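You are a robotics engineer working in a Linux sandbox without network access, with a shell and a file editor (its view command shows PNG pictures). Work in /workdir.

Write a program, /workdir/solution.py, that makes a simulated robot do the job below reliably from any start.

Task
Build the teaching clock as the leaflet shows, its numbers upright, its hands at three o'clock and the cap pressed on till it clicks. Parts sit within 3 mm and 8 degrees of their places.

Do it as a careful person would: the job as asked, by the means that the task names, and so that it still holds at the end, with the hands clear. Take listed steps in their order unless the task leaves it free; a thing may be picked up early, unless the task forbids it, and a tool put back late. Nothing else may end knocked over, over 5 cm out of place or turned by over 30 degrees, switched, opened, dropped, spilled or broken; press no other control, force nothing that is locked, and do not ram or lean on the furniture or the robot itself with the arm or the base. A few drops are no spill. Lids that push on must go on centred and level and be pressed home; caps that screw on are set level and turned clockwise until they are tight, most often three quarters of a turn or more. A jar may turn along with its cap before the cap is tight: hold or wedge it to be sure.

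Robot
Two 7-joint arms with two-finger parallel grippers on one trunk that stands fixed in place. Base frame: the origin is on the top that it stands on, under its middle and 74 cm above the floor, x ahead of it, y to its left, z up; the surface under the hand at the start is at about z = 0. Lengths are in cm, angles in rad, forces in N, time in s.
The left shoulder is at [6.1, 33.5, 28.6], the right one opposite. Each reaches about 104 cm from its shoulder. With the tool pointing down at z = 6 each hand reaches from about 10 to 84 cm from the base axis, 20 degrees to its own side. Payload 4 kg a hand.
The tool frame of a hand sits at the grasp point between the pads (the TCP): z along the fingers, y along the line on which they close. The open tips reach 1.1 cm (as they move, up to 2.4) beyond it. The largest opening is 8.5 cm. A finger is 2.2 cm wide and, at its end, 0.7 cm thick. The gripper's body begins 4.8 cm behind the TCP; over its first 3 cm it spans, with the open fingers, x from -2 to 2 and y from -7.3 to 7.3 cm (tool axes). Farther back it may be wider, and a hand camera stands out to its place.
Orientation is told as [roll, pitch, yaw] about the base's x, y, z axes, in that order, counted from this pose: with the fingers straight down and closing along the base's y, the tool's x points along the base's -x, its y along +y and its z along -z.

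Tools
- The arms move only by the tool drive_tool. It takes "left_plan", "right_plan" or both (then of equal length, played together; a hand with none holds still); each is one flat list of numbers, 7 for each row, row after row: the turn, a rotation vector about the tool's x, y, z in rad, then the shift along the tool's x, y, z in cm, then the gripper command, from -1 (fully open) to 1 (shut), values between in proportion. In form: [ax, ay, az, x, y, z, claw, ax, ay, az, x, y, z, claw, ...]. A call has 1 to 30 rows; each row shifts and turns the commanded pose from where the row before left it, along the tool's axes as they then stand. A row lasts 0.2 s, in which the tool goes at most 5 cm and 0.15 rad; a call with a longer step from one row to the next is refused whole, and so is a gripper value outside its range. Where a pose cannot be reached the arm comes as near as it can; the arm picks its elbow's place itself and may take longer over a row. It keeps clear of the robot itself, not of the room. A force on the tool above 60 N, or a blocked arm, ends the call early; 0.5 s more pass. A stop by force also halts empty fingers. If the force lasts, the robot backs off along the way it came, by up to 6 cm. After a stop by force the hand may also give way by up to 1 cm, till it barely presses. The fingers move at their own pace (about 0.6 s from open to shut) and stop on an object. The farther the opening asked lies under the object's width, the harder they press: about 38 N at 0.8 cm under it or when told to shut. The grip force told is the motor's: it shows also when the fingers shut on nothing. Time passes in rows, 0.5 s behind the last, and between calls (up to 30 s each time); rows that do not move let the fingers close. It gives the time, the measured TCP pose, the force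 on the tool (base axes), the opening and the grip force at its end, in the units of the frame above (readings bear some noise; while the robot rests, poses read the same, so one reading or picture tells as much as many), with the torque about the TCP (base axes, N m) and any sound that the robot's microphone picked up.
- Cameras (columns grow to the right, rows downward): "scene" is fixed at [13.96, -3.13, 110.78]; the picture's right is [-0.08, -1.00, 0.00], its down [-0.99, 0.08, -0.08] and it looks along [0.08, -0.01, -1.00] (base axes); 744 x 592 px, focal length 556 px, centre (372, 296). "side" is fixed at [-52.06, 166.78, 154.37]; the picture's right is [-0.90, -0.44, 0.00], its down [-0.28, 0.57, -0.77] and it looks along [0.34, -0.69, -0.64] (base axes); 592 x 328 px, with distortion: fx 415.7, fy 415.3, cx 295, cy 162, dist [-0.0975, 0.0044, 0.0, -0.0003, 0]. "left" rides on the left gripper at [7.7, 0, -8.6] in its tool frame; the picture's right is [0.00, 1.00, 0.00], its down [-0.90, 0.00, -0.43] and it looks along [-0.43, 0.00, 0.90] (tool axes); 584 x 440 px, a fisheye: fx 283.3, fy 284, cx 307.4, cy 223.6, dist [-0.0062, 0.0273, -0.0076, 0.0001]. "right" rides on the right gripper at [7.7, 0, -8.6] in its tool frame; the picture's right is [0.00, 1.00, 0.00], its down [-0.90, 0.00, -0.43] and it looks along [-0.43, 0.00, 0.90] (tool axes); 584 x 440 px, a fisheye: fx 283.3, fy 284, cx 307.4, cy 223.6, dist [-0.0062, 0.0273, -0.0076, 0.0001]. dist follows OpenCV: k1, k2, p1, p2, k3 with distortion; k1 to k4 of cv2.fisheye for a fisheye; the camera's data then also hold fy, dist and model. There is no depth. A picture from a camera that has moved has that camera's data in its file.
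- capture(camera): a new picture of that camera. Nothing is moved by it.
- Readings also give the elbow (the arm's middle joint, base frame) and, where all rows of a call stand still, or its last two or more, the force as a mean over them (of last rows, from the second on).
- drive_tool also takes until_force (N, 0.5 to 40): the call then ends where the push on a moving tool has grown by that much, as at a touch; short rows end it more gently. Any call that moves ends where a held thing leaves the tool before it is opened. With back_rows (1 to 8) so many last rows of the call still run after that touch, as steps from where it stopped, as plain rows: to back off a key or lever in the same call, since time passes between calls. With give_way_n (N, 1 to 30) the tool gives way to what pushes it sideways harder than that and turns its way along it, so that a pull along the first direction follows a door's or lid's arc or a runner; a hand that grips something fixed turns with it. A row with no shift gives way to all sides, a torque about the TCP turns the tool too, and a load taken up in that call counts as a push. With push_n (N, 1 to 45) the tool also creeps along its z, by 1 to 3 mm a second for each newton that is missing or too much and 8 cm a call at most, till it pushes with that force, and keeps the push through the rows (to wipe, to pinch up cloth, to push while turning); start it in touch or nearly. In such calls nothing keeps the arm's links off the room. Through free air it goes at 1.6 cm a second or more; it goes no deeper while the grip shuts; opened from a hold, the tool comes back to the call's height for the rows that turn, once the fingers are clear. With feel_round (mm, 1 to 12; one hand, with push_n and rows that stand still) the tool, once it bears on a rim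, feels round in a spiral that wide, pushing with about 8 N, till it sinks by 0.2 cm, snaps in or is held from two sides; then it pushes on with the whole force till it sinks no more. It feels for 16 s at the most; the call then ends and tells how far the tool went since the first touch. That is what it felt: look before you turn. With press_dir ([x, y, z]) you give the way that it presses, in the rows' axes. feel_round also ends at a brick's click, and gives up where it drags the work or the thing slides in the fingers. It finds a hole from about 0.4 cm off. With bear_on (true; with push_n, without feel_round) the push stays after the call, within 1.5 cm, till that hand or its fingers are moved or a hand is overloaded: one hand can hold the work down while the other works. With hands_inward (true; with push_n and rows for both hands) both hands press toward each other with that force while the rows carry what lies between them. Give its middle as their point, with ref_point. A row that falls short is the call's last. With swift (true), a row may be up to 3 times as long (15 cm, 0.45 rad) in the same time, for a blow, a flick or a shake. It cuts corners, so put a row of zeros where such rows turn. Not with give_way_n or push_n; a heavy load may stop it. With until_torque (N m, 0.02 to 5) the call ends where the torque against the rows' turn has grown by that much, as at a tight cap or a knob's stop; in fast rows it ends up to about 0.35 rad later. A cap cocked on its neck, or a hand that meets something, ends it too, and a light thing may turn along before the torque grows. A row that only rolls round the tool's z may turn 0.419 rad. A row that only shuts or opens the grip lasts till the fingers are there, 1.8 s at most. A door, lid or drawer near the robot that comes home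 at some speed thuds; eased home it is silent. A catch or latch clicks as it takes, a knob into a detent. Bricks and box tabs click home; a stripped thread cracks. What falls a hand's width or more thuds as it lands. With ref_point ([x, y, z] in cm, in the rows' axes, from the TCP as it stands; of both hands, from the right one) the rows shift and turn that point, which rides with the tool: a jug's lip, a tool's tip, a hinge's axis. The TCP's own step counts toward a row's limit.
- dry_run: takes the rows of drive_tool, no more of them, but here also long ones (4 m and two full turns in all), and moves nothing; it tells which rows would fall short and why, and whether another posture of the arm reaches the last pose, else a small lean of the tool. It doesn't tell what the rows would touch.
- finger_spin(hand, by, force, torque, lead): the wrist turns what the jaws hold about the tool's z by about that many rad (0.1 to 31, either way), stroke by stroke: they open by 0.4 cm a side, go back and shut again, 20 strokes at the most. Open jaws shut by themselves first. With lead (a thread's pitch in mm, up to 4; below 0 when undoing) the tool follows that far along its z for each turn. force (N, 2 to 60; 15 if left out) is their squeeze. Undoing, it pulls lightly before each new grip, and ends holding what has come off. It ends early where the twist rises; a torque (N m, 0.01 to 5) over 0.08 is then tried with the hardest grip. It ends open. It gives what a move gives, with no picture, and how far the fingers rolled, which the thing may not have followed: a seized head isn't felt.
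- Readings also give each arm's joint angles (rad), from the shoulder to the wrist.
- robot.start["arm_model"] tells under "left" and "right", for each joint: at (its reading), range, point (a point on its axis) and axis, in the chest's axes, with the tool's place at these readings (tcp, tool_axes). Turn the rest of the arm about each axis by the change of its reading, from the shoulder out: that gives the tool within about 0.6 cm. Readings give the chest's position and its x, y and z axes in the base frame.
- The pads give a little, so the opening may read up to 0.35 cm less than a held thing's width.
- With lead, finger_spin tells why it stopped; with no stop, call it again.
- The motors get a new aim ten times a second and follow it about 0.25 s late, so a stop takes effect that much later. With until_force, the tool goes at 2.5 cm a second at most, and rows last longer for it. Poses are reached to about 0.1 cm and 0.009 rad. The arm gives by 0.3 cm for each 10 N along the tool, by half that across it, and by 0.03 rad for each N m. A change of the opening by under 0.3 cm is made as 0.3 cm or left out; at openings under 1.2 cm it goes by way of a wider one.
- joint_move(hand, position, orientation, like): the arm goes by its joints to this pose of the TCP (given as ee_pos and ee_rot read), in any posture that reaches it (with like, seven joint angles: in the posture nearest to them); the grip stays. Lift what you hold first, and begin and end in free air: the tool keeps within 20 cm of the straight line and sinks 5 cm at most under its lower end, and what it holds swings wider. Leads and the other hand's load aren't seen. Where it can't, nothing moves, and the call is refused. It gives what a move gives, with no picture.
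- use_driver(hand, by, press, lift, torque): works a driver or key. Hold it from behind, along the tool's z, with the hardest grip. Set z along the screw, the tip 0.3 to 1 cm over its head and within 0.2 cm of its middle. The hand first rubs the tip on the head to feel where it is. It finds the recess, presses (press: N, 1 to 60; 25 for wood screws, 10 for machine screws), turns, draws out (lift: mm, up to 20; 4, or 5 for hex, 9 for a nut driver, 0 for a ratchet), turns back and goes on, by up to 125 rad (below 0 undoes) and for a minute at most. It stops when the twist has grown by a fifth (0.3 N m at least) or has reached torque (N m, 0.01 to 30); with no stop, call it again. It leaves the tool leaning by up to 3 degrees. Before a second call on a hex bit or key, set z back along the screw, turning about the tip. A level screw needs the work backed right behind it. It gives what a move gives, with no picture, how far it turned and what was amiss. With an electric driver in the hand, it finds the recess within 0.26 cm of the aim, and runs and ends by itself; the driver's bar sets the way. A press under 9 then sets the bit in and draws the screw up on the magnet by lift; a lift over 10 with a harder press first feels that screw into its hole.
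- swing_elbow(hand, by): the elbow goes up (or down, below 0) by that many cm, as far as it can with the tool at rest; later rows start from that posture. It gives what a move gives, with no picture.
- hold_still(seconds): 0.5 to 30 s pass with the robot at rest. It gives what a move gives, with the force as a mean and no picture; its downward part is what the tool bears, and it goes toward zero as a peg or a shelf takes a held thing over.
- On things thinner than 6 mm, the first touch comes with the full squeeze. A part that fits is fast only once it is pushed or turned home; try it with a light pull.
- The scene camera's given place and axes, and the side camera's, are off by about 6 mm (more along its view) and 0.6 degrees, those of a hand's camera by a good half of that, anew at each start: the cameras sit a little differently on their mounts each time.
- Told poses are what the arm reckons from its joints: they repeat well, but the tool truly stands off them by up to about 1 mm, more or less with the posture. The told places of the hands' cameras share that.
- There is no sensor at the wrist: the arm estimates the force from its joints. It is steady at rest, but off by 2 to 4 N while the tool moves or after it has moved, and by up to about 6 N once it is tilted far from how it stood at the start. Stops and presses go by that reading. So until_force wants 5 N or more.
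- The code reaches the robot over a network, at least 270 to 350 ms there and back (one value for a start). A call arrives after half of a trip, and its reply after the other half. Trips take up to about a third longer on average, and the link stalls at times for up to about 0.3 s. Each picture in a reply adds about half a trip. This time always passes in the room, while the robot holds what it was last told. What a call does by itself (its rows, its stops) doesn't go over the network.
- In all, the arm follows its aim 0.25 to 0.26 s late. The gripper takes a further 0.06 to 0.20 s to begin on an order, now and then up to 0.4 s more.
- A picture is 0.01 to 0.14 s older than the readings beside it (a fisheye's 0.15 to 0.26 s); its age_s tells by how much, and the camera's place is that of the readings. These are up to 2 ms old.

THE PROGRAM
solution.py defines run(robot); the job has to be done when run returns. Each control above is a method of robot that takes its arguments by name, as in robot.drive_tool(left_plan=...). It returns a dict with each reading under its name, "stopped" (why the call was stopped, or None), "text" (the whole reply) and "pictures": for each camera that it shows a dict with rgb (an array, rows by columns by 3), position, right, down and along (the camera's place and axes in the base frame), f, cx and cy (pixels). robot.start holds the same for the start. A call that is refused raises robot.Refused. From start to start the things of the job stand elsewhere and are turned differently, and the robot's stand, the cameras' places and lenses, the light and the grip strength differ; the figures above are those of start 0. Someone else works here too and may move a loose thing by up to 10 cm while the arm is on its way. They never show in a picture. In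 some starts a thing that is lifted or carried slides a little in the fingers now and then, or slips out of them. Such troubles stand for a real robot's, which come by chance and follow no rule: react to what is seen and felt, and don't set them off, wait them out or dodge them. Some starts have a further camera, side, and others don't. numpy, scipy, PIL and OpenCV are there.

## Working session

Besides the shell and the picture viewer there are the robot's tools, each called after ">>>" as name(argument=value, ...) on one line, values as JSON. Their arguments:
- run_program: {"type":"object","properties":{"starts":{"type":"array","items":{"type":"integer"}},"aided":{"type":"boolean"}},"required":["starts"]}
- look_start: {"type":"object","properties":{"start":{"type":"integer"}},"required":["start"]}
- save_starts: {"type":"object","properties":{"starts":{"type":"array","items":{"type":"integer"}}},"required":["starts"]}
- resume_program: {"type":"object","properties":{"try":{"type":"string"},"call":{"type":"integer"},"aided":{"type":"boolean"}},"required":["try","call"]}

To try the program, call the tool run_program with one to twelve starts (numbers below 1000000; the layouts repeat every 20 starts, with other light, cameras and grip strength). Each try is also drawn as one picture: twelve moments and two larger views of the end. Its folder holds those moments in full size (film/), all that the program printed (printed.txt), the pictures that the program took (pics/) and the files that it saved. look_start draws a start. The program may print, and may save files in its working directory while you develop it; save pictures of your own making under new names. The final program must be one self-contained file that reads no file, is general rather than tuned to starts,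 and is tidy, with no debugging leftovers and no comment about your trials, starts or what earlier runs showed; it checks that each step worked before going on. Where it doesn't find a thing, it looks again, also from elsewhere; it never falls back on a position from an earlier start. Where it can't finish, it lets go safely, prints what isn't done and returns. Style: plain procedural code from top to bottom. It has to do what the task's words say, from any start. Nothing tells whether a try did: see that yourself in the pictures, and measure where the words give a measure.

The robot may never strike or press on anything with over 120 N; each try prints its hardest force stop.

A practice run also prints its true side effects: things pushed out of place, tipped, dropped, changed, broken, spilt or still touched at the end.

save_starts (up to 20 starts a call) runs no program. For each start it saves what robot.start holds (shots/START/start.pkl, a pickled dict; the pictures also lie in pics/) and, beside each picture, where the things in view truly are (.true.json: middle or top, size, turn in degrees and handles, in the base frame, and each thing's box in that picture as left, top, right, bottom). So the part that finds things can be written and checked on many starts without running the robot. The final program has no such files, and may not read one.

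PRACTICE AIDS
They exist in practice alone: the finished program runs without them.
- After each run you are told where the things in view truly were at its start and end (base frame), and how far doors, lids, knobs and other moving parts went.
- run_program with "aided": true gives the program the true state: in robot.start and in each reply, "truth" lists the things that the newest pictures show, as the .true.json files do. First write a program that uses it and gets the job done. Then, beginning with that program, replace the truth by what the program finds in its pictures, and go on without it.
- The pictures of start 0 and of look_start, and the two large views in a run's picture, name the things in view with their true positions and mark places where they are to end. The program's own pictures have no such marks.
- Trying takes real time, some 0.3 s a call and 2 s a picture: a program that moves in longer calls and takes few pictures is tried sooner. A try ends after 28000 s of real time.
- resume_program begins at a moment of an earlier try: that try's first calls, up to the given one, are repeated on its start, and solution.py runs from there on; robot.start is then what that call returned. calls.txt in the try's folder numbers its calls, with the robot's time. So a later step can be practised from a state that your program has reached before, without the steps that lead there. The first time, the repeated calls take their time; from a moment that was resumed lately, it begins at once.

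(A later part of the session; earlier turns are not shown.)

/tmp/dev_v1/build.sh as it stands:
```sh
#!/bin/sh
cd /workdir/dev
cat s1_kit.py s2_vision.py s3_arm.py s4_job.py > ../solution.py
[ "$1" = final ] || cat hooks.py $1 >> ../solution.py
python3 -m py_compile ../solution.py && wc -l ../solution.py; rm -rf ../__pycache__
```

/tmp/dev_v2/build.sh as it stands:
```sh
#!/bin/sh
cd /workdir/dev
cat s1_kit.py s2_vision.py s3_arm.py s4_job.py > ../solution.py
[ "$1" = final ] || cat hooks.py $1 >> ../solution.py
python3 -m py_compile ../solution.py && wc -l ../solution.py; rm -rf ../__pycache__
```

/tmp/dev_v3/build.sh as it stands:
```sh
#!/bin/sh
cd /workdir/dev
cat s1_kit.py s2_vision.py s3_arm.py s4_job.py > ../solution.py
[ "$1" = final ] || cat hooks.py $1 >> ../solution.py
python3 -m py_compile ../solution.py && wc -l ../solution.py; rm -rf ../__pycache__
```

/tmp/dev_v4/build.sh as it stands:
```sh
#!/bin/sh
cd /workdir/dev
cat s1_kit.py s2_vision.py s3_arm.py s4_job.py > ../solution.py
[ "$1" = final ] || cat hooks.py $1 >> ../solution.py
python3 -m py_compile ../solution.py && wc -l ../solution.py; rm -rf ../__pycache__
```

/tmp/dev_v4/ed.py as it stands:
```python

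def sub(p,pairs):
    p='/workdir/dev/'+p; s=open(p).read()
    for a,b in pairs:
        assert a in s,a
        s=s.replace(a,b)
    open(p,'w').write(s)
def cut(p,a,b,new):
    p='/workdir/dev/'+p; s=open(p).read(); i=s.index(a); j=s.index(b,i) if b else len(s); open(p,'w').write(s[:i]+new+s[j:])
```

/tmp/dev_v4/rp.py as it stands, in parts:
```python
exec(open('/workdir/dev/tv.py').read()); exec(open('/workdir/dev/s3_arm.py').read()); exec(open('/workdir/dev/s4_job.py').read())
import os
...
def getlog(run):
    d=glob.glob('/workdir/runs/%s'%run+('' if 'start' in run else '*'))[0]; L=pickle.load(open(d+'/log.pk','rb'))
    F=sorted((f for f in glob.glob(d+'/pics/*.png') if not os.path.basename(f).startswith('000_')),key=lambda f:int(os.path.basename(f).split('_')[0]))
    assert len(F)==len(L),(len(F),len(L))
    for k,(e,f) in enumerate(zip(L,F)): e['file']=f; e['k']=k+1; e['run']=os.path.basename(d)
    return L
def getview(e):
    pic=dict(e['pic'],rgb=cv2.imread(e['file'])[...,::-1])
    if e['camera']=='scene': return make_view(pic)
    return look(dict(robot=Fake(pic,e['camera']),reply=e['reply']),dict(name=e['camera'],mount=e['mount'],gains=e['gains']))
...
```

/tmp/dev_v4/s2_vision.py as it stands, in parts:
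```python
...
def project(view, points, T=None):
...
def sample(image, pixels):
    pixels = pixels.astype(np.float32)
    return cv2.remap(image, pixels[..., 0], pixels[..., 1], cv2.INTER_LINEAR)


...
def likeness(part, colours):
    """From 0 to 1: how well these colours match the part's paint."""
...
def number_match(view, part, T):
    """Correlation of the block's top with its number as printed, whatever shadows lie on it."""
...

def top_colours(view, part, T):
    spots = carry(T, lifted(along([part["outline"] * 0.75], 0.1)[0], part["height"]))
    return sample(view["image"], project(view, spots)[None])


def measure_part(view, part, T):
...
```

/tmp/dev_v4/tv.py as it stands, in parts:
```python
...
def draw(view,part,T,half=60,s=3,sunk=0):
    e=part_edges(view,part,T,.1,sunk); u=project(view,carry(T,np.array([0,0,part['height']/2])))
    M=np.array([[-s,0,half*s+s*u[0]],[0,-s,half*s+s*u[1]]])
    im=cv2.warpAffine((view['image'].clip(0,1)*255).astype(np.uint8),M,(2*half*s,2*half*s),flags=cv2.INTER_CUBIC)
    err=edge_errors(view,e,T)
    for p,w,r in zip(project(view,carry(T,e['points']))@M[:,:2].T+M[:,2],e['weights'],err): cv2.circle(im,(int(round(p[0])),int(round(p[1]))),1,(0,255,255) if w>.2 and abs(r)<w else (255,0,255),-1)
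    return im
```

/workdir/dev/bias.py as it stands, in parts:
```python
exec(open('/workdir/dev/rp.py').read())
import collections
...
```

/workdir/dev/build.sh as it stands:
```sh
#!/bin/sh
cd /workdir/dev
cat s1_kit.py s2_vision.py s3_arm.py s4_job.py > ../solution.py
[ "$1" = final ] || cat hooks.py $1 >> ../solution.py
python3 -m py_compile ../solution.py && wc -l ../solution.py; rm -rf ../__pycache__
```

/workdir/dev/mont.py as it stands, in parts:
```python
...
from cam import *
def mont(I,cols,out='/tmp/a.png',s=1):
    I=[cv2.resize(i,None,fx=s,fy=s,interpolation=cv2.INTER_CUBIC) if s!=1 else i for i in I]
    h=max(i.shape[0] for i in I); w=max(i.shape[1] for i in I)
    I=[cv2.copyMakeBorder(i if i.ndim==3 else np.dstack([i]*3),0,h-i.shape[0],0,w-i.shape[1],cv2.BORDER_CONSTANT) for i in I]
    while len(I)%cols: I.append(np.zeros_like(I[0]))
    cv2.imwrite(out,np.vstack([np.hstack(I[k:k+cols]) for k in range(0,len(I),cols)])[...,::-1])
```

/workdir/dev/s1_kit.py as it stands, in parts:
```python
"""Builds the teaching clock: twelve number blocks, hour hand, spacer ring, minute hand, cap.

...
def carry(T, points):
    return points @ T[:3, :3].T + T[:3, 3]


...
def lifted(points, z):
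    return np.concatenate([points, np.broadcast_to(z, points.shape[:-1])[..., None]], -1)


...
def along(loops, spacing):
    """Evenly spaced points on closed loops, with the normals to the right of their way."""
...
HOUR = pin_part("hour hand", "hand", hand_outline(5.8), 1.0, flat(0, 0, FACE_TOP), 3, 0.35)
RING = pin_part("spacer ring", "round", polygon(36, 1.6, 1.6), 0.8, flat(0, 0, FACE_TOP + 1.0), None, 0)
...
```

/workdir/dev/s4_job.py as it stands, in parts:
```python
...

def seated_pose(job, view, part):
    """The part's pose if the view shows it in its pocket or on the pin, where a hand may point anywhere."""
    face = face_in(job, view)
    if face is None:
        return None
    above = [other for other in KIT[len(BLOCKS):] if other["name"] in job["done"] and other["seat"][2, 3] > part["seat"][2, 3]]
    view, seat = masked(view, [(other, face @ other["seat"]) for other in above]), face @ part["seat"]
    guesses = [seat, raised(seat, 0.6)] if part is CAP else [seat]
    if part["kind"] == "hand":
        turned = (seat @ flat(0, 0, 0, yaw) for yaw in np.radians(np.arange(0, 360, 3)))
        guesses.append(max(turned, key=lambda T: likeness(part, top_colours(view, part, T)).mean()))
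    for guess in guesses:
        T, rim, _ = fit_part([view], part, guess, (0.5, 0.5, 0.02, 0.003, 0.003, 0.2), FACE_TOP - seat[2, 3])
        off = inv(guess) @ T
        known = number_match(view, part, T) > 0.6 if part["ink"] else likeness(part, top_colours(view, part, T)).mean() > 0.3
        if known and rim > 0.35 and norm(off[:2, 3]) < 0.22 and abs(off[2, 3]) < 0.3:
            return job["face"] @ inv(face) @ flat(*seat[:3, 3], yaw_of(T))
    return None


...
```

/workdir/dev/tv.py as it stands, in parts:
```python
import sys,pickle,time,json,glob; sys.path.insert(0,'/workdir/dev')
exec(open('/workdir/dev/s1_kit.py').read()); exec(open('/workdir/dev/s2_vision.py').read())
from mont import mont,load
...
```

```bash
cd /workdir; cat > /tmp/t20.py <<'EOF'
exec(open('/workdir/dev/rp.py').read())
ims=[]
for d in sorted(glob.glob('/workdir/runs/01[123]_start*')):
    run=os.path.basename(d)
    try: L=getlog(run)
    except Exception as e: print(run,'ERR',e); continue
    for e in L:
        for who,name,start,r in e.get('fits',[]):
            if who=='seated_pose' and name=='spacer ring':
                v=getview(e); T=r[0]
                lk=likeness(RING,top_colours(v,RING,T))[0]
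                tr=[t for t in (e['truth'] or []) if t['name'].startswith('spacer')]
                if lk.mean()>0.15 or (tr and abs(tr[0]['centre'][2]-3.4)<.1):
                    print(run,e['k'],e['who'][:30],'rim %.2f marks %.2f like %.2f'%(r[1],r[2],lk.mean()), (tr[0]['centre'],tr[0]['tilt']) if tr else None)
                    im=draw(v,RING,T,half=50,s=2); cv2.putText(im,f"{run[1:3]}_{run[9:]} {e['k']}",(3,14),0,.45,(0,0,0),1); ims.append(im)
while len(ims)%7: ims.append(ims[0]*0)
cv2.imwrite('/tmp/a.png',np.vstack([np.hstack(ims[i:i+7]) for i in range(0,len(ims),7)])[...,::-1])
EOF
python3 /tmp/t20.py
```

```text
011_start10 60 look<put_in<install<build rim 0.76 marks 0.38 like 0.97 ([26.1, 17.3, 3.4], 0)
011_start13 57 look<put_in<install<build rim 0.79 marks 0.57 like 0.69 ([26.8, 7.0, 3.4], 0)
011_start14 69 look<put_in<install<build rim 0.76 marks 0.46 like 0.48 ([27.2, 7.2, 3.4], 0)
011_start3 66 look<put_in<install<build rim 0.74 marks 0.51 like 0.96 ([31.8, 12.0, 3.4], 0)
011_start8 56 look<put_in<install<build rim 0.67 marks 0.51 like 0.90 ([31.8, 17.0, 3.4], 0)
012_start1 229 look<look<pick<put_in rim 0.00 marks 0.00 like 0.23 ([33.1, 26.9, 0.8], 0)
012_start1 231 look<look<look_down<look_at<lo rim 0.00 marks 0.00 like 0.19 ([28.2, 24.2, 2.6], 5)
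012_start1 232 look<look<look_down<look_at<lo rim 0.00 marks 0.00 like 1.00 ([28.2, 24.2, 2.6], 5)
012_start1 234 look<look<pick<put_in rim 0.00 marks 0.00 like 1.00 ([28.2, 24.2, 2.6], 5)
012_start1 236 look<look<look_down<look_at<lo rim 0.00 marks 0.00 like 1.00 ([28.2, 24.2, 2.6], 5)
012_start1 237 look<look<look_down<look_at<lo rim 0.00 marks 0.00 like 1.00 ([28.2, 24.2, 2.6], 5)
012_start1 238 look<look<look_down<look_at<lo rim 0.00 marks 0.00 like 0.63 ([28.2, 24.2, 2.6], 5)
012_start1 240 look<look<look_down<look_at<lo rim 0.00 marks 0.00 like 0.69 ([29.8, 23.8, 2.5], 5)
012_start1 241 look<look<look_down<look_at<lo rim 0.00 marks 0.00 like 1.00 ([29.8, 23.8, 2.5], 5)
012_start1 242 look<look<look_down<look_at<lo rim 0.02 marks 0.64 like 0.32 ([29.8, 23.8, 2.5], 5)
012_start11 181 look<look<put_in<install rim 0.71 marks 0.68 like 0.92 ([23.0, 7.0, 3.4], 0)
012_start15 31 look<look<look_down<look_at<lo rim 0.59 marks 0.50 like 0.30 ([32.4, 17.3, 1.2], 143)
012_start15 32 look<look<look_down<look_at<lo rim 0.00 marks 0.00 like 0.97 ([32.4, 17.3, 1.2], 143)
012_start15 33 look<look<look_down<look_at<lo rim 0.03 marks 0.43 like 0.19 ([32.4, 17.3, 1.2], 143)
012_start15 38 look<look<look_down<look_at<lo rim 0.00 marks 0.00 like 1.00 ([32.4, 17.3, 1.2], 143)
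012_start15 45 look<look<look_down<look_at<lo rim 0.22 marks 0.54 like 0.20 ([32.4, 17.3, 1.2], 143)
012_start15 47 look<look<look_down<look_at<lo rim 0.03 marks 0.43 like 0.24 ([32.4, 17.3, 1.2], 143)
012_start15 51 look<look<look_down<look_at<lo rim 0.00 marks 0.00 like 1.00 ([32.4, 17.3, 1.2], 143)
012_start15 52 look<look<look_down<look_at<lo rim 0.00 marks 0.00 like 1.00 ([32.4, 17.3, 1.2], 143)
012_start15 54 look<look<look_down<look_at<lo rim 0.00 marks 0.00 like 1.00 ([32.4, 17.3, 1.2], 143)
012_start15 55 look<look<look_down<look_at<lo rim 0.00 marks 0.00 like 1.00 ([32.4, 17.3, 1.2], 143)
012_start15 56 look<look<look_down<look_at<lo rim 0.23 marks 0.05 like 0.20 ([32.4, 17.3, 1.2], 143)
012_start15 58 look<look<look_down<look_at<lo rim 0.05 marks 0.49 like 0.22 ([32.4, 17.3, 1.2], 143)
012_start15 59 look<look<look_down<look_at<lo rim 0.00 marks 0.00 like 1.00 ([32.4, 17.3, 1.2], 143)
012_start15 60 look<look<look_down<look_at<lo rim 0.00 marks 0.00 like 1.00 ([32.4, 17.3, 1.2], 143)
012_start15 61 look<look<look_down<look_at<lo rim 0.00 marks 0.00 like 1.00 ([32.4, 17.3, 1.2], 143)
012_start15 63 look<look<look_down<look_at<lo rim 0.00 marks 0.00 like 1.00 ([32.4, 17.3, 1.2], 143)
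012_start15 64 look<look<look_down<look_at<lo rim 0.00 marks 0.00 like 1.00 ([32.4, 17.3, 1.2], 143)
012_start15 65 look<look<look_down<look_at<lo rim 0.00 marks 0.77 like 0.18 ([32.4, 17.3, 1.2], 143)
012_start15 66 look<look<look_down<look_at<lo rim 0.00 marks 0.00 like 1.00 ([32.4, 17.3, 1.2], 143)
012_start15 67 look<look<look_down<look_at<lo rim 0.00 marks 0.00 like 1.00 ([32.4, 17.3, 1.2], 143)
012_start15 68 look<look<look_down<look_at<lo rim 0.00 marks 0.00 like 1.00 ([32.4, 17.3, 1.2], 143)
012_start15 69 look<look<look_down<look_at<lo rim 0.00 marks 0.00 like 1.00 ([32.4, 17.3, 1.2], 143)
012_start15 71 look<look<look_down<look_at<lo rim 0.08 marks 0.30 like 0.19 ([32.4, 17.3, 1.2], 143)
012_start15 72 look<look<look_down<look_at<lo rim 0.07 marks 0.30 like 0.70 ([32.4, 17.3, 1.2], 143)
012_start15 73 look<look<look_down<look_at<lo rim 0.00 marks 0.00 like 1.00 ([32.4, 17.3, 1.2], 143)
012_start15 75 look<look<look_down<look_at<lo rim 0.00 marks 0.00 like 1.00 ([32.4, 17.3, 1.2], 143)
012_start15 77 look<look<look_down<look_at<lo rim 0.13 marks 0.36 like 0.38 ([32.4, 17.3, 1.2], 143)
012_start15 78 look<look<look_down<look_at<lo rim 0.00 marks 0.00 like 0.95 ([32.4, 17.3, 1.2], 143)
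012_start15 79 look<look<look_down<look_at<lo rim 0.00 marks 0.00 like 1.00 ([32.4, 17.3, 1.2], 143)
012_start15 85 look<look<look_down<look_at<lo rim 0.00 marks 0.00 like 0.44 ([32.4, 17.3, 1.2], 143)
012_start15 98 look<look<look_down<look_at<lo rim 0.00 marks 0.00 like 0.79 ([32.4, 17.3, 1.2], 143)
012_start15 99 look<look<look_down<look_at<lo rim 0.09 marks 0.57 like 0.21 ([32.4, 17.3, 1.2], 143)
012_start15 106 look<look<look_down<look_at<lo rim 0.00 marks 0.00 like 1.00 ([32.4, 17.3, 1.2], 143)
012_start15 107 look<look<look_down<look_at<lo rim 0.15 marks 0.50 like 0.63 ([32.4, 17.3, 1.2], 143)
012_start15 108 look<look<look_down<look_at<lo rim 0.00 marks 0.00 like 1.00 ([32.4, 17.3, 1.2], 143)
012_start15 110 look<look<look_down<look_at<lo rim 0.12 marks 0.17 like 0.52 ([32.4, 17.3, 1.2], 143)
012_start15 128 look<look<look_down<look_at<lo rim 0.00 marks 0.00 like 1.00 ([32.4, 17.3, 1.2], 143)
012_start15 129 look<look<look_down<look_at<lo rim 0.00 marks 0.00 like 0.54 ([32.4, 17.3, 1.2], 143)
012_start15 145 look<look<look_down<look_at<lo rim 0.00 marks 0.00 like 1.00 ([32.4, 17.3, 1.2], 143)
012_start15 222 look<look<look_down<look_at<lo rim 0.00 marks 0.00 like 1.00 ([32.2, 17.7, 0.4], 179)
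012_start15 229 look<look<look_down<look_at<lo rim 0.00 marks 0.00 like 1.00 ([32.2, 17.7, 0.4], 179)
012_start15 237 look<look<look_down<look_at<lo rim 0.00 marks 0.00 like 1.00 ([32.2, 17.7, 0.4], 179)
012_start15 239 look<look<look_down<look_at<lo rim 0.00 marks 0.00 like 1.00 ([32.2, 17.7, 0.4], 179)
012_start15 242 look<look<look_down<look_at<lo rim 0.00 marks 0.41 like 0.33 ([32.2, 17.7, 0.4], 179)
012_start15 243 look<look<look_down<look_at<lo rim 0.01 marks 0.54 like 0.33 ([32.2, 17.7, 0.4], 179)
012_start15 245 look<look<look_down<look_at<lo rim 0.03 marks 0.46 like 0.20 ([32.2, 17.7, 0.4], 179)
012_start15 246 look<look<look_down<look_at<lo rim 0.00 marks 0.00 like 1.00 ([32.2, 17.7, 0.4], 179)
012_start15 247 look<look<look_down<look_at<lo rim 0.00 marks 0.00 like 1.00 ([32.2, 17.7, 0.4], 179)
012_start15 248 look<look<look_down<look_at<lo rim 0.00 marks 0.00 like 1.00 ([32.2, 17.7, 0.4], 179)
012_start15 251 look<look<look_down<look_at<lo rim 0.00 marks 0.00 like 1.00 ([32.2, 17.7, 0.4], 179)
012_start15 253 look<look<look_down<look_at<lo rim 0.00 marks 0.00 like 1.00 ([32.2, 17.7, 0.4], 179)
012_start15 254 look<look<look_down<look_at<lo rim 0.00 marks 0.00 like 1.00 ([32.2, 17.7, 0.4], 179)
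012_start15 255 look<look<look_down<look_at<lo rim 0.12 marks 0.52 like 0.22 ([32.2, 17.7, 0.4], 179)
012_start15 258 look<look<look_down<look_at<lo rim 0.34 marks 0.08 like 0.18 ([32.2, 17.7, 0.4], 179)
012_start15 259 look<look<look_down<look_at<lo rim 0.00 marks 0.00 like 1.00 ([32.2, 17.7, 0.4], 179)
012_start15 260 look<look<look_down<look_at<lo rim 0.00 marks 0.00 like 1.00 ([32.2, 17.7, 0.4], 179)
012_start15 262 look<look<look_down<look_at<lo rim 0.00 marks 0.00 like 1.00 ([32.2, 17.7, 0.4], 179)
012_start15 265 look<look<look_down<look_at<lo rim 0.00 marks 0.00 like 0.82 ([32.2, 17.7, 0.4], 179)
012_start15 266 look<look<look_down<look_at<lo rim 0.00 marks 0.00 like 1.00 ([32.2, 17.7, 0.4], 179)
012_start15 281 look<look<look_down<look_at<lo rim 0.00 marks 0.00 like 0.33 ([32.2, 17.7, 0.4], 179)
012_start15 285 look<look<look_down<look_at<lo rim 0.00 marks 0.00 like 0.82 ([32.2, 17.7, 0.4], 179)
012_start15 287 look<look<look_down<look_at<lo rim 0.00 marks 0.00 like 0.74 ([32.2, 17.7, 0.4], 179)
012_start15 288 look<look<look_down<look_at<lo rim 0.23 marks 0.50 like 0.79 ([32.2, 17.7, 0.4], 179)
012_start15 293 look<look<look_down<look_at<lo rim 0.00 marks 0.00 like 1.00 ([32.2, 17.7, 0.4], 179)
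012_start15 308 look<look<look_down<look_at<lo rim 0.00 marks 0.00 like 1.00 ([32.2, 17.7, 0.4], 179)
012_start15 333 look<look<look_down<look_at<lo rim 0.00 marks 0.00 like 1.00 ([32.2, 17.7, 0.4], 179)
012_start18 90 look<look<look_down<look_at<lo rim 0.00 marks 0.00 like 1.00 ([37.1, 22.7, 0.4], 0)
012_start18 95 look<look<look_down<look_at<lo rim 0.72 marks 0.50 like 0.91 ([37.1, 22.7, 0.4], 0)
012_start18 120 look<look<look_down<look_at<lo rim 0.42 marks 0.57 like 0.16 ([37.1, 22.7, 0.4], 0)
012_start18 126 look<look<look_down<look_at<lo rim 0.44 marks 0.43 like 0.36 ([37.1, 22.7, 0.4], 0)
012_start18 130 look<look<pick<put_in rim 0.00 marks 0.00 like 1.00 ([37.1, 22.7, 0.4], 0)
012_start18 133 look<look<look_down<look_at<lo rim 0.42 marks 0.49 like 0.16 ([37.1, 22.7, 0.4], 0)
012_start18 136 look<look<pick<put_in rim 0.00 marks 0.00 like 1.00 ([37.1, 22.7, 0.4], 0)
012_start18 142 look<look<pick<put_in rim 0.00 marks 0.00 like 1.00 ([37.1, 22.7, 0.4], 0)
012_start18 145 look<look<look_down<look_at<lo rim 0.00 marks 0.00 like 1.00 ([37.1, 22.7, 0.4], 0)
012_start18 147 look<look<pick<put_in rim 0.00 marks 0.00 like 1.00 ([37.1, 22.7, 0.4], 0)
012_start18 153 look<look<pick<put_in rim 0.00 marks 0.00 like 1.00 ([37.1, 22.7, 0.4], 0)
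012_start18 156 look<look<look_down<look_at<lo rim 0.41 marks 0.46 like 0.17 ([37.1, 22.7, 0.4], 0)
012_start18 159 look<look<pick<put_in rim 0.46 marks 0.51 like 0.21 ([37.1, 22.7, 0.4], 0)
012_start18 162 look<look<look_down<look_at<lo rim 0.37 marks 0.65 like 0.19 ([37.1, 22.7, 0.4], 0)
012_start18 165 look<look<pick<put_in rim 0.53 marks 0.30 like 0.45 ([37.1, 22.7, 0.4], 0)
012_start18 168 look<look<look_down<look_at<lo rim 0.28 marks 0.76 like 0.21 ([37.1, 22.7, 0.4], 0)
012_start6 177 look<look<look_down<look_at<lo rim 0.40 marks 0.24 like 0.31 ([32.5, 8.0, 4.5], 64)
013_start15 127 look<look<pick<put_in rim 0.40 marks 0.35 like 0.31 ([33.8, 5.2, 2.9], 23)
013_start19 171 look<look<put_in<install rim 0.86 marks 0.51 like 0.96 ([26.8, 7.0, 3.4], 0)
013_start3 126 look<look<pick<put_in rim 0.24 marks 0.38 like 0.23 ([30.4, 18.7, 2.4], 180)
013_start3 128 look<look<put_in<install rim 0.39 marks 0.49 like 0.99 ([31.4, 11.8, 2.4], 180)
013_start3 129 look<look<look_down<look_at<lo rim 0.48 marks 1.00 like 1.00 ([31.4, 11.8, 2.4], 180)
013_start4 179 look<look<look_down<look_at<lo rim 0.00 marks 0.00 like 1.00 ([26.6, 24.1, 3.2], 36)
013_start4 180 look<look<pick<put_in rim 0.00 marks 0.00 like 0.98 ([26.6, 24.1, 3.2], 36)
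013_start4 182 look<look<look_down<look_at<lo rim 0.48 marks 0.43 like 0.30 ([22.1, 12.4, 4.5], 90)
013_start4 183 look<look<look_down<look_at<lo rim 0.85 marks 0.50 like 0.68 ([22.1, 12.4, 4.5], 90)
013_start7 105 look<look<look_down<look_at<lo rim 0.00 marks 0.00 like 0.26 ([34.5, 21.0, 0.4], 0)
013_start7 112 look<look<look_down<look_at<lo rim 0.51 marks 0.51 like 0.19 ([34.5, 21.0, 0.4], 0)
013_start7 116 look<look<look_down<look_at<lo rim 0.00 marks 0.00 like 0.76 ([34.5, 21.0, 0.4], 0)
013_start7 124 look<look<look_down<look_at<lo rim 0.00 marks 0.00 like 1.00 ([34.5, 21.0, 0.4], 0)
013_start7 127 look<look<look_down<look_at<lo rim 0.00 marks 0.00 like 1.00 ([34.5, 21.0, 0.4], 0)
013_start7 129 look<look<look_down<look_at<lo rim 0.00 marks 0.00 like 1.00 ([34.5, 21.0, 0.4], 0)
013_start7 130 look<look<look_down<look_at<lo rim 0.39 marks 0.57 like 0.31 ([34.5, 21.0, 0.4], 0)
013_start7 133 look<look<look_down<look_at<lo rim 0.00 marks 0.00 like 1.00 ([34.5, 21.0, 0.4], 0)
013_start7 134 look<look<look_down<look_at<lo rim 0.00 marks 0.00 like 1.00 ([34.5, 21.0, 0.4], 0)
013_start7 136 look<look<pick<put_in rim 0.00 marks 0.00 like 1.00 ([34.5, 21.0, 0.4], 0)
013_start7 142 look<look<look_down<look_at<lo rim 0.00 marks 0.00 like 1.00 ([34.5, 21.0, 0.4], 0)
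013_start7 144 look<look<pick<put_in rim 0.00 marks 0.00 like 1.00 ([34.5, 21.0, 0.4], 0)
013_start7 148 look<look<look_down<look_at<lo rim 0.11 marks 0.43 like 0.17 ([34.5, 21.0, 0.4], 0)
013_start7 150 look<look<look_down<look_at<lo rim 0.00 marks 0.00 like 1.00 ([34.5, 21.0, 0.4], 0)
013_start7 169 look<look<look_down<look_at<lo rim 0.00 marks 0.00 like 0.92 ([34.5, 21.0, 0.4], 0)
013_start7 171 look<look<look_down<look_at<lo rim 0.00 marks 0.00 like 1.00 ([34.5, 21.0, 0.4], 0)
013_start7 176 look<look<look_down<look_at<lo rim 0.00 marks 0.00 like 1.00 ([34.5, 21.0, 0.4], 0)
013_start7 179 look<look<look_down<look_at<lo rim 0.00 marks 0.00 like 1.00 ([34.5, 21.0, 0.4], 0)
013_start7 181 look<look<look_down<look_at<lo rim 0.00 marks 0.00 like 1.00 ([34.5, 21.0, 0.4], 0)
013_start7 182 look<look<look_down<look_at<lo rim 0.43 marks 0.65 like 0.25 ([34.5, 21.0, 0.4], 0)
013_start7 185 look<look<look_down<look_at<lo rim 0.00 marks 0.00 like 1.00 ([34.5, 21.0, 0.4], 0)
013_start7 186 look<look<look_down<look_at<lo rim 0.00 marks 0.00 like 1.00 ([34.5, 21.0, 0.4], 0)
013_start7 193 look<look<look_down<look_at<lo rim 0.00 marks 0.00 like 1.00 ([34.5, 21.0, 0.4], 0)
013_start7 200 look<look<look_down<look_at<lo rim 0.00 marks 0.00 like 1.00 ([34.5, 21.0, 0.4], 0)
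013_start7 218 look<look<look_down<look_at<lo rim 0.00 marks 0.00 like 0.93 ([34.5, 21.0, 0.4], 0)
013_start7 226 look<look<look_down<look_at<lo rim 0.00 marks 0.00 like 1.00 ([34.5, 21.0, 0.4], 0)
013_start7 228 look<look<look_down<look_at<lo rim 0.49 marks 0.75 like 0.41 ([34.5, 21.0, 0.4], 0)
013_start7 229 look<look<look_down<look_at<lo rim 0.00 marks 0.00 like 1.00 ([34.5, 21.0, 0.4], 0)
013_start7 230 look<look<look_down<look_at<lo rim 0.00 marks 0.00 like 0.65 ([34.5, 21.0, 0.4], 0)
013_start7 235 look<look<look_down<look_at<lo rim 0.00 marks 0.00 like 1.00 ([34.5, 21.0, 0.4], 0)
013_start7 238 look<look<look_down<look_at<lo rim 0.00 marks 0.00 like 1.00 ([34.5, 21.0, 0.4], 0)
013_start9 246 look<look<put_in<install rim 0.85 marks 0.49 like 0.93 ([21.8, 12.0, 3.4], 0)
```

View /tmp/a.png

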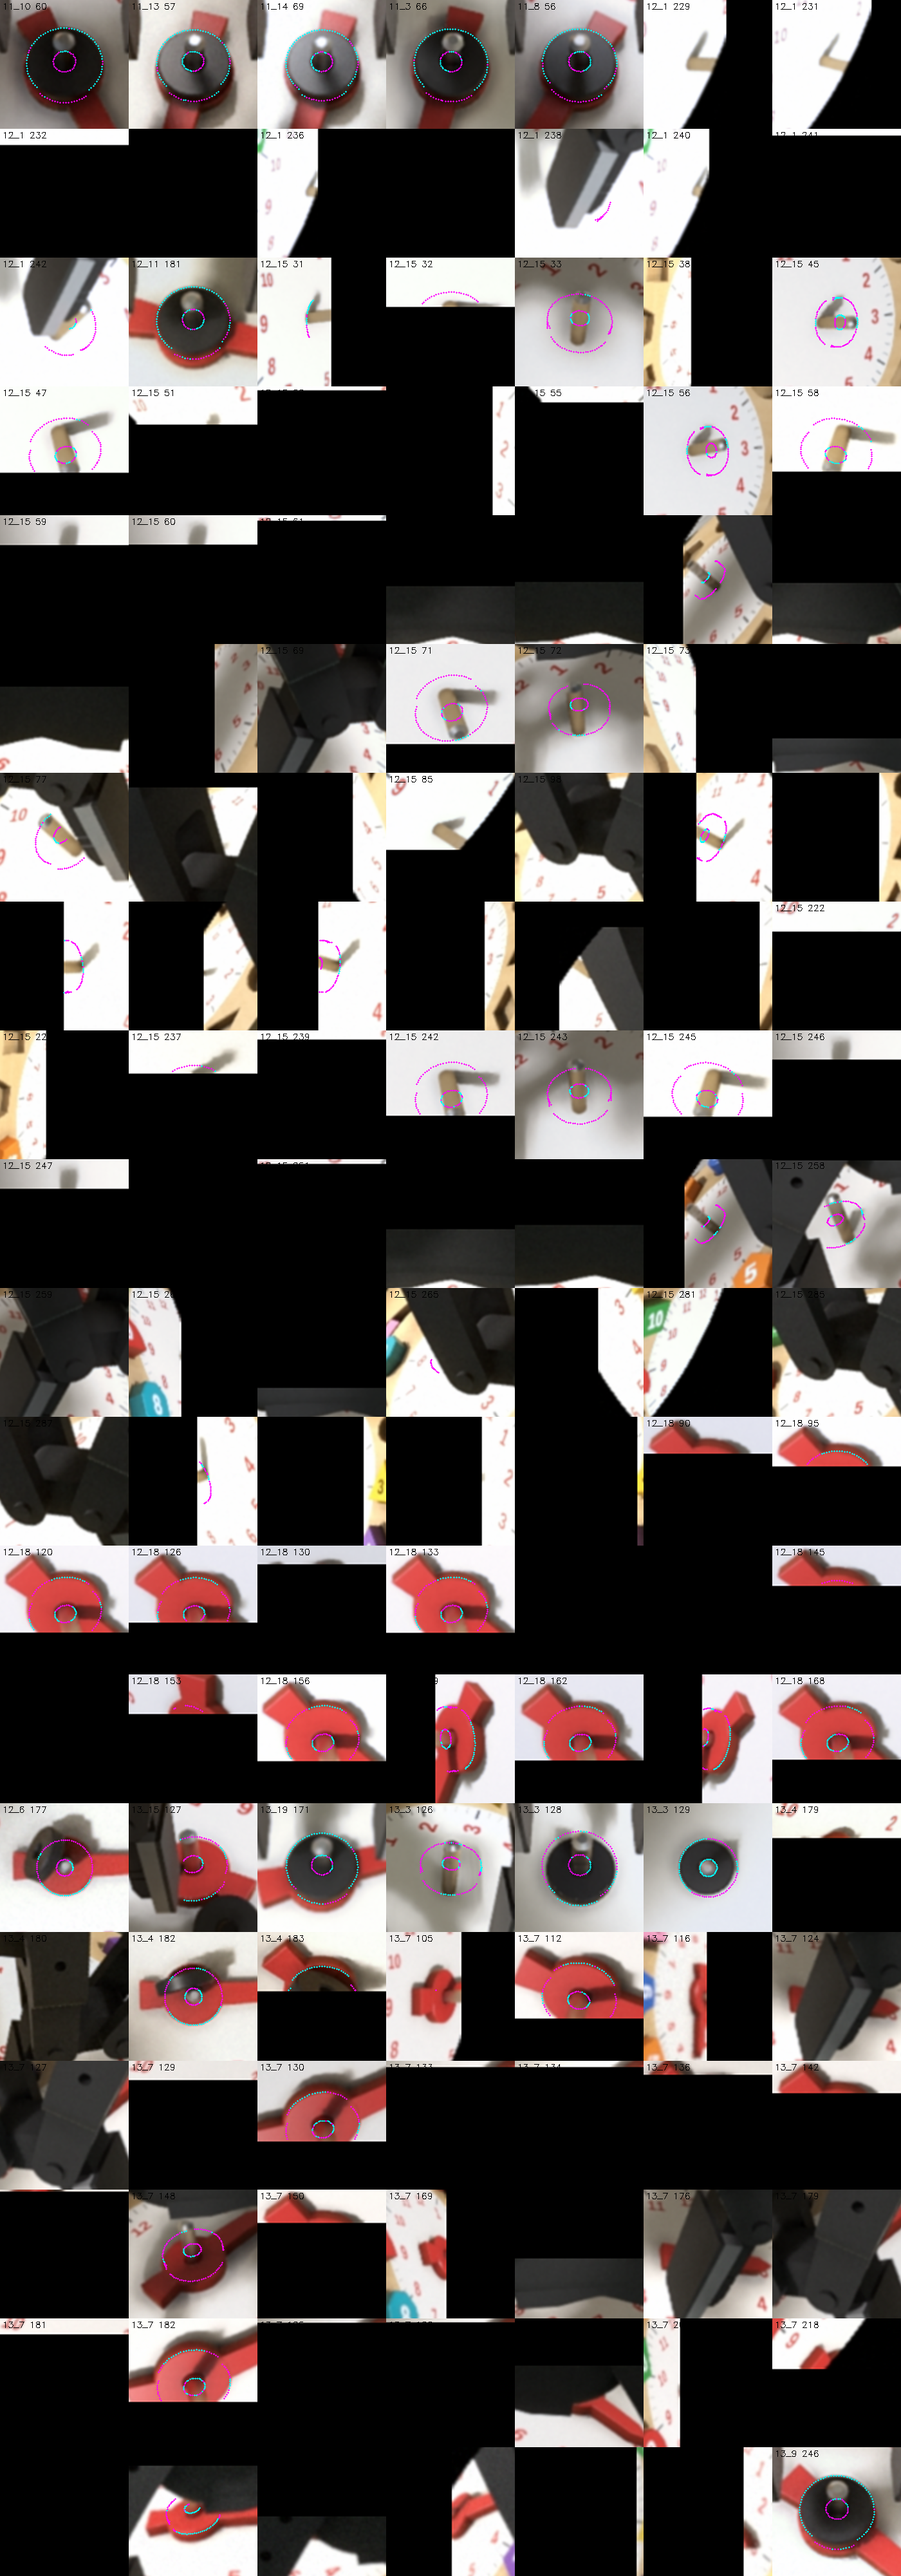

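```bash
cd /workdir; grep -n "top_colours" dev/s*.py; cat > /tmp/e.py <<'EOF'
exec(open('/workdir/dev/ed.py').read())
sub('s2_vision.py',[('''def top_colours(view, part, T):
    spots = carry(T, lifted(along([part["outline"] * 0.75], 0.1)[0], part["height"]))
    return sample(view["image"], project(view, spots)[None])
''','''def top_colours(view, part, T):
    """Colours all round the part's top; white where the view does not show it."""
    pixels = project(view, carry(T, lifted(along([part["outline"] * 0.75], 0.1)[0], part["height"])))[None]
    return np.where(sample(view["free"], pixels)[..., None] > 0.5, sample(view["image"], pixels), np.float32(1))
''')])
sub('s4_job.py',[('''        off = inv(guess) @ T
        known = number_match(view, part, T) > 0.6 if part["ink"] else likeness(part, top_colours(view, part, T)).mean() > 0.3
        if known and rim > 0.35 and norm(off[:2, 3]) < 0.22 and abs(off[2, 3]) < 0.3:
''','''        off, colours = inv(guess) @ T, top_colours(view, part, T)
        known = number_match(view, part, T) > 0.6 if part["ink"] else likeness(part, colours).mean() > 0.3
        if part is RING:  # it has to hide the hour hand's hub all round
            known = known and likeness(HOUR, colours).mean() < 0.12 and (colours.min(2) < 1).mean() > 0.8
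        if known and rim > 0.35 and norm(off[:2, 3]) < 0.22 and abs(off[2, 3]) < 0.3:
''')])
EOF
python3 /tmp/e.py; cat > /tmp/t20.py <<'EOF'
exec(open('/workdir/dev/rp.py').read())
for d in sorted(glob.glob('/workdir/runs/01[123]_start*')):
    run=os.path.basename(d); L=getlog(run)
    for e in L:
        for who,name,start,r in e.get('fits',[]):
            if who=='seated_pose' and name=='spacer ring' and r[1]>.35:
                v=getview(e); T=r[0]; c=top_colours(v,RING,T)
                tr=[t for t in (e['truth'] or []) if t['name'].startswith('spacer')]
                a,b,f=likeness(RING,c).mean(),likeness(HOUR,c).mean(),(c.min(2)<1).mean()
                if a>.25: print(run,e['k'],'rim %.2f ring %.2f red %.2f free %.2f'%(r[1],a,b,f), (tr[0]['centre'],tr[0]['tilt']) if tr else None)
EOF
python3 /tmp/t20.py
```

```text
dev/s2_vision.py:350:def top_colours(view, part, T):
dev/s2_vision.py:362:    colours = top_colours(view, part, T)
dev/s4_job.py:127:        guesses.append(max(turned, key=lambda T: likeness(part, top_colours(view, part, T)).mean()))
dev/s4_job.py:131:        known = number_match(view, part, T) > 0.6 if part["ink"] else likeness(part, top_colours(view, part, T)).mean() > 0.3
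011_start10 60 rim 0.76 ring 0.97 red 0.00 free 1.00 ([26.1, 17.3, 3.4], 0)
011_start13 57 rim 0.79 ring 0.69 red 0.00 free 1.00 ([26.8, 7.0, 3.4], 0)
011_start14 69 rim 0.76 ring 0.48 red 0.00 free 1.00 ([27.2, 7.2, 3.4], 0)
011_start3 66 rim 0.74 ring 0.96 red 0.00 free 1.00 ([31.8, 12.0, 3.4], 0)
011_start8 56 rim 0.67 ring 0.90 red 0.00 free 1.00 ([31.8, 17.0, 3.4], 0)
012_start11 181 rim 0.71 ring 0.92 red 0.00 free 1.00 ([23.0, 7.0, 3.4], 0)
012_start6 177 rim 0.40 ring 0.31 red 0.68 free 1.00 ([32.5, 8.0, 4.5], 64)
013_start19 171 rim 0.86 ring 0.96 red 0.00 free 1.00 ([26.8, 7.0, 3.4], 0)
013_start3 128 rim 0.39 ring 0.99 red 0.00 free 1.00 ([31.4, 11.8, 2.4], 180)
013_start3 129 rim 0.48 ring 1.00 red 0.00 free 1.00 ([31.4, 11.8, 2.4], 180)
013_start4 182 rim 0.48 ring 0.30 red 0.67 free 1.00 ([22.1, 12.4, 4.5], 90)
013_start9 246 rim 0.85 ring 0.93 red 0.00 free 1.00 ([21.8, 12.0, 3.4], 0)
```

```bash
cd /workdir; rm -rf /tmp/dev_v5; cp -r dev /tmp/dev_v5; dev/build.sh
```

```text
1674 ../solution.py
```

>>> run_program(starts=[20,21,22,23,24,25,26,27,28,29,30,31])

```text
start 20: the program ran to its end; ended at 627 s after 300 calls; force stops 0; side effects: none; picture: runs/014_start20/film.png
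truly, at the start (base frame, cm): teaching clock face middle [26.8, 7.0, 2.9], turned -90.0 degrees; oblong number block middle [27.9, 43.4, 1.6], turned -70.0 degrees; oval number block middle [27.9, 36.5, 1.6], turned -125.0 degrees; round number block middle [27.9, 29.6, 1.6], turned -40.0 degrees; pentagon number block middle [22.6, 54.4, 1.2], turned -32.0 degrees; half-round number block middle [21.1, 36.6, 1.6], turned -60.0 degrees; diamond number block middle [21.0, 29.6, 1.6], turned -15.0 degrees; hexagon number block middle [28.2, -16.7, 1.6], turned -110.0 degrees; triangle number block middle [29.4, -23.4, 1.6], turned -70.0 degrees; octagon number block middle [29.5, -30.5, 1.6], turned -145.0 degrees; square number block middle [21.4, -17.4, 1.6], turned -50.0 degrees; trapezium number block middle [22.0, -24.3, 1.6], turned -105.0 degrees; slanted number block middle [22.7, -31.1, 1.6], turned -75.0 degrees; hour hand middle [34.8, 39.7, 0.9], turned -180.0 degrees; spacer ring middle [34.8, 29.7, 0.8], turned -90.0 degrees; minute hand middle [36.0, -25.3, 0.9], turned 5.0 degrees
truly, at the end (base frame, cm): teaching clock face middle [26.8, 7.0, 2.9], turned -90.0 degrees; oblong number block middle [17.6, 12.3, 2.2], turned -90.0 degrees; oval number block middle [32.2, -2.2, 2.2], turned -90.0 degrees; round number block middle [37.4, 7.0, 2.2], turned -90.0 degrees; pentagon number block middle [17.8, 1.7, 2.2], turned -90.0 degrees; half-round number block middle [26.9, 17.6, 2.2], turned -89.0 degrees; diamond number block middle [21.5, -2.2, 2.2], turned -90.0 degrees; hexagon number block middle [36.0, 12.3, 2.2], turned -90.0 degrees; triangle number block middle [27.4, -3.7, 2.2], turned -90.0 degrees; octagon number block middle [21.6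, 16.2, 2.2], turned -90.0 degrees; square number block middle [36.0, 1.7, 2.2], turned -90.0 degrees; trapezium number block middle [16.2, 7.1, 2.2], turned -89.0 degrees; slanted number block middle [32.1, 16.3, 2.2], turned -90.0 degrees; hour hand middle [26.9, 5.7, 2.5], turned -180.0 degrees; spacer ring middle [26.8, 7.0, 3.4], turned -90.0 degrees; minute hand middle [29.4, 7.1, 4.2], turned -90.0 degrees
 0.7
    fit seated_pose [-0.08  0.03 -0.    0.04 -0.    0.69] [0.99 1.  ]
  seated block 6 0.7
    fit seated_pose [ 0.02 -0.04 -0.    0.03 -0.02  0.14] [0.98 1.  ]
  seated block 7 0.1
    fit seated_pose [ 0.05  0.06 -0.01  0.02 -0.03  0.88] [0.81 0.99]
  seated block 8 0.9
    fit seated_pose [ 0.03 -0.04 -0.   -0.   -0.03  0.49] [1. 1.]
  seated block 9 0.5
    fit seated_pose [-0.08 -0.02 -0.    0.   -0.02  0.55] [0.93 1.  ]
  seated block 10 0.5
    fit seated_pose [-0.02  0.02  0.    0.01 -0.   -0.25] [0.95 0.97]
  seated block 11 -0.3
    fit seated_pose [ 0.01 -0.04  0.   -0.01 -0.01 -0.19] [0.99 0.96]
  seated block 12 -0.2
    fit seated_pose [ 0.    0.05 -0.   -0.    0.01  0.3 ] [0.92 0.5 ]
  seated hour hand 0.3
    fit seated_pose [-0.01  0.05 -0.01  0.    0.04  0.12] [0.96 0.5 ]
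  seated minute hand 0.1
  inspect True
  #300 t627 joint l swing<travel<park [29.95 49.98 19.98] F [ 0.7 -2.2  1. ] gap 8.49 0.1 [-1.44  0.65 -1.24  1.87  0.47  1.36  2.46]  
cpu 28.501304652

start 21: the program ran to its end; ended at 635 s after 306 calls; force stops 0; side effects: none; picture: runs/014_start21/film.png
truly, at the start (base frame, cm): teaching clock face middle [26.8, 7.0, 2.9], turned -90.0 degrees; oblong number block middle [27.9, 43.4, 1.6], turned -70.0 degrees; oval number block middle [27.9, 36.5, 1.6], turned -125.0 degrees; round number block middle [27.9, 29.6, 1.6], turned -40.0 degrees; pentagon number block middle [21.1, 51.6, 1.2], turned -15.0 degrees; half-round number block middle [21.1, 36.6, 1.6], turned -60.0 degrees; diamond number block middle [21.0, 29.6, 1.6], turned -15.0 degrees; hexagon number block middle [27.8, -16.1, 1.6], turned -109.0 degrees; triangle number block middle [29.1, -22.7, 1.6], turned -69.0 degrees; octagon number block middle [29.4, -29.8, 1.6], turned -144.0 degrees; square number block middle [21.0, -16.8, 1.6], turned -49.0 degrees; trapezium number block middle [21.7, -23.7, 1.6], turned -104.0 degrees; slanted number block middle [22.5, -30.6, 1.6], turned -74.0 degrees; hour hand middle [34.8, 39.7, 0.9], turned -180.0 degrees; spacer ring middle [34.8, 29.7, 0.8], turned -90.0 degrees; minute hand middle [35.7, -24.5, 0.9], turned 6.0 degrees
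truly, at the end (base frame, cm): teaching clock face middle [26.8, 7.0, 2.9], turned -90.0 degrees; oblong number block middle [17.6, 12.4, 2.2], turned -90.0 degrees; oval number block middle [32.1, -2.2, 2.2], turned -90.0 degrees; round number block middle [37.4, 7.0, 2.2], turned -90.0 degrees; pentagon number block middle [17.7, 1.7, 2.2], turned -90.0 degrees; half-round number block middle [27.0, 17.7, 2.2], turned -90.0 degrees; diamond number block middle [21.5, -2.2, 2.2], turned -90.0 degrees; hexagon number block middle [36.0, 12.3, 2.2], turned -90.0 degrees; triangle number block middle [27.4, -3.5, 2.2], turned -90.0 degrees; octagon number block middle [21.6, 16.2, 2.2], turned -90.0 degrees; square number block middle [36.0, 1.7, 2.2], turned -90.0 degrees; trapezium number block middle [16.2, 7.0, 2.2], turned -91.0 degrees; slanted number block middle [32.1, 16.3, 2.2], turned -90.0 degrees; hour hand middle [26.8, 5.7, 2.5], turned -180.0 degrees; spacer ring middle [26.8, 7.0, 3.4], turned -90.0 degrees; minute hand middle [29.4, 7.1, 4.2], turned -90.0 degrees
 5 1.4
    fit seated_pose [-0.02  0.04 -0.    0.04  0.   -1.1 ] [1. 1.]
  seated block 6 -1.1
    fit seated_pose [-0.04  0.03  0.   -0.01  0.01 -1.36] [0.89 1.  ]
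  seated block 7 -1.4
    fit seated_pose [-0.    0.09 -0.01  0.02 -0.03 -1.11] [0.88 0.97]
  seated block 8 -1.1
    fit seated_pose [-0.    0.01  0.   -0.   -0.03 -0.88] [1. 1.]
  seated block 9 -0.9
    fit seated_pose [-0.03 -0.03 -0.   -0.   -0.02 -0.54] [0.98 0.98]
  seated block 10 -0.5
    fit seated_pose [ 0.04  0.03 -0.    0.01 -0.01 -0.27] [0.95 0.94]
  seated block 11 -0.3
    fit seated_pose [-0.02 -0.01  0.   -0.01 -0.01  0.7 ] [1.   0.97]
  seated block 12 0.7
    fit seated_pose [-0.01 -0.01 -0.    0.    0.01  0.27] [0.94 0.5 ]
  seated hour hand 0.3
    fit seated_pose [-0.05  0.02 -0.01 -0.    0.06  0.43] [0.91 0.5 ]
  seated minute hand 0.4
  inspect True
  #306 t635 joint l swing<travel<park [30.01 50.05 20.01] F [ 0.3 -0.4 -0.6] gap 8.5 0.1 [-1.44  0.65 -1.24  1.86  0.48  1.36  2.45]  
cpu 30.43525575

start 22: the program ran to its end; ended at 634 s after 306 calls; force stops 0; side effects: none; picture: runs/014_start22/film.png
truly, at the start (base frame, cm): teaching clock face middle [31.8, 12.0, 2.9], turned -90.0 degrees; oblong number block middle [33.9, 48.0, 1.6], turned -68.0 degrees; oval number block middle [34.2, 41.1, 1.6], turned -123.0 degrees; round number block middle [34.5, 34.2, 1.6], turned -38.0 degrees; pentagon number block middle [27.2, 47.6, 1.6], turned -103.0 degrees; half-round number block middle [27.4, 40.9, 1.6], turned -58.0 degrees; diamond number block middle [27.6, 33.9, 1.6], turned -13.0 degrees; hexagon number block middle [32.9, -15.5, 1.6], turned -108.0 degrees; triangle number block middle [34.2, -22.1, 1.6], turned -68.0 degrees; octagon number block middle [34.5, -29.2, 1.6], turned -143.0 degrees; square number block middle [26.0, -16.3, 1.6], turned -48.0 degrees; trapezium number block middle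 [26.8, -23.1, 1.6], turned -103.0 degrees; slanted number block middle [27.6, -30.0, 1.6], turned -73.0 degrees; hour hand middle [41.0, 44.5, 0.9], turned -178.0 degrees; spacer ring middle [41.4, 34.6, 0.8], turned -88.0 degrees; minute hand middle [40.8, -23.9, 0.9], turned 7.0 degrees
truly, at the end (base frame, cm): teaching clock face middle [31.8, 12.0, 2.9], turned -90.0 degrees; oblong number block middle [22.6, 17.3, 2.2], turned -89.0 degrees; oval number block middle [37.2, 2.8, 2.2], turned -90.0 degrees; round number block middle [42.5, 12.0, 2.2], turned -90.0 degrees; pentagon number block middle [22.7, 6.7, 2.2], turned -90.0 degrees; half-round number block middle [31.9, 22.6, 2.2], turned -89.0 degrees; diamond number block middle [26.5, 2.8, 2.2], turned -90.0 degrees; hexagon number block middle [41.0, 17.3, 2.2], turned -90.0 degrees; triangle number block middle [32.4, 1.4, 2.2], turned -90.0 degrees; octagon number block middle [26.5, 21.2, 2.2], turned -90.0 degrees; square number block middle [41.0, 6.7, 2.2], turned -90.0 degrees; trapezium number block middle [21.2, 12.0, 2.2], turned -91.0 degrees; slanted number block middle [37.0, 21.2, 2.2], turned -90.0 degrees; hour hand middle [31.8, 10.7, 2.5], turned -180.0 degrees; spacer ring middle [31.8, 12.0, 3.4], turned -87.0 degrees; minute hand middle [34.5, 12.1, 4.2], turned -89.0 degrees
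lock 5 1.0
    fit seated_pose [-0.    0.08 -0.    0.03  0.   -0.91] [1. 1.]
  seated block 6 -0.9
    fit seated_pose [-0.01  0.03 -0.    0.03 -0.01  0.13] [1. 1.]
  seated block 7 0.1
    fit seated_pose [ 0.01  0.07 -0.    0.01 -0.03 -0.11] [1. 1.]
  seated block 8 -0.1
    fit seated_pose [ 0.   -0.03 -0.   -0.   -0.03  0.56] [0.99 1.  ]
  seated block 9 0.6
    fit seated_pose [ 0.   -0.08 -0.   -0.   -0.02 -0.03] [1.   0.99]
  seated block 10 -0.0
    fit seated_pose [-0.   -0.02 -0.   -0.01 -0.01 -0.14] [0.96 0.97]
  seated block 11 -0.1
    fit seated_pose [ 0.   -0.    0.    0.01 -0.01  0.07] [0.99 0.95]
  seated block 12 0.1
    fit seated_pose [-0.02 -0.   -0.    0.    0.01  0.32] [0.92 0.5 ]
  seated hour hand 0.3
    fit seated_pose [ 0.03  0.04 -0.01 -0.    0.02  1.21] [0.94 0.5 ]
  seated minute hand 1.2
  inspect True
  #306 t634 joint l swing<travel<park [29.95 50.03 20.02] F [ 0.  -1.8 -0.7] gap 8.53 0.1 [-1.44  0.65 -1.24  1.87  0.48  1.36  2.45]  
cpu 29.734643733

start 23: the program ran to its end; ended at 666 s after 305 calls; force stops 0; side effects: none; picture: runs/014_start23/film.png
truly, at the start (base frame, cm): teaching clock face middle [31.8, 12.0, 2.9], turned -90.0 degrees; oblong number block middle [32.9, 48.4, 1.6], turned -70.0 degrees; oval number block middle [32.9, 41.5, 1.6], turned -125.0 degrees; round number block middle [32.9, 34.6, 1.6], turned -40.0 degrees; pentagon number block middle [26.2, 48.4, 1.6], turned -105.0 degrees; half-round number block middle [26.1, 41.6, 1.6], turned -60.0 degrees; diamond number block middle [26.0, 34.6, 1.6], turned -15.0 degrees; hexagon number block middle [34.0, -10.9, 1.6], turned -113.0 degrees; triangle number block middle [34.8, -17.6, 1.6], turned -73.0 degrees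; octagon number block middle [34.5, -24.7, 1.6], turned -148.0 degrees; square number block middle [27.1, -11.2, 1.6], turned -53.0 degrees; trapezium number block middle [27.4, -18.1, 1.6], turned -108.0 degrees; slanted number block middle [27.6, -25.0, 1.6], turned -78.0 degrees; hour hand middle [39.8, 44.7, 0.9], turned -180.0 degrees; spacer ring middle [39.8, 34.7, 0.8], turned -90.0 degrees; minute hand middle [41.2, -19.9, 0.9], turned 2.0 degrees
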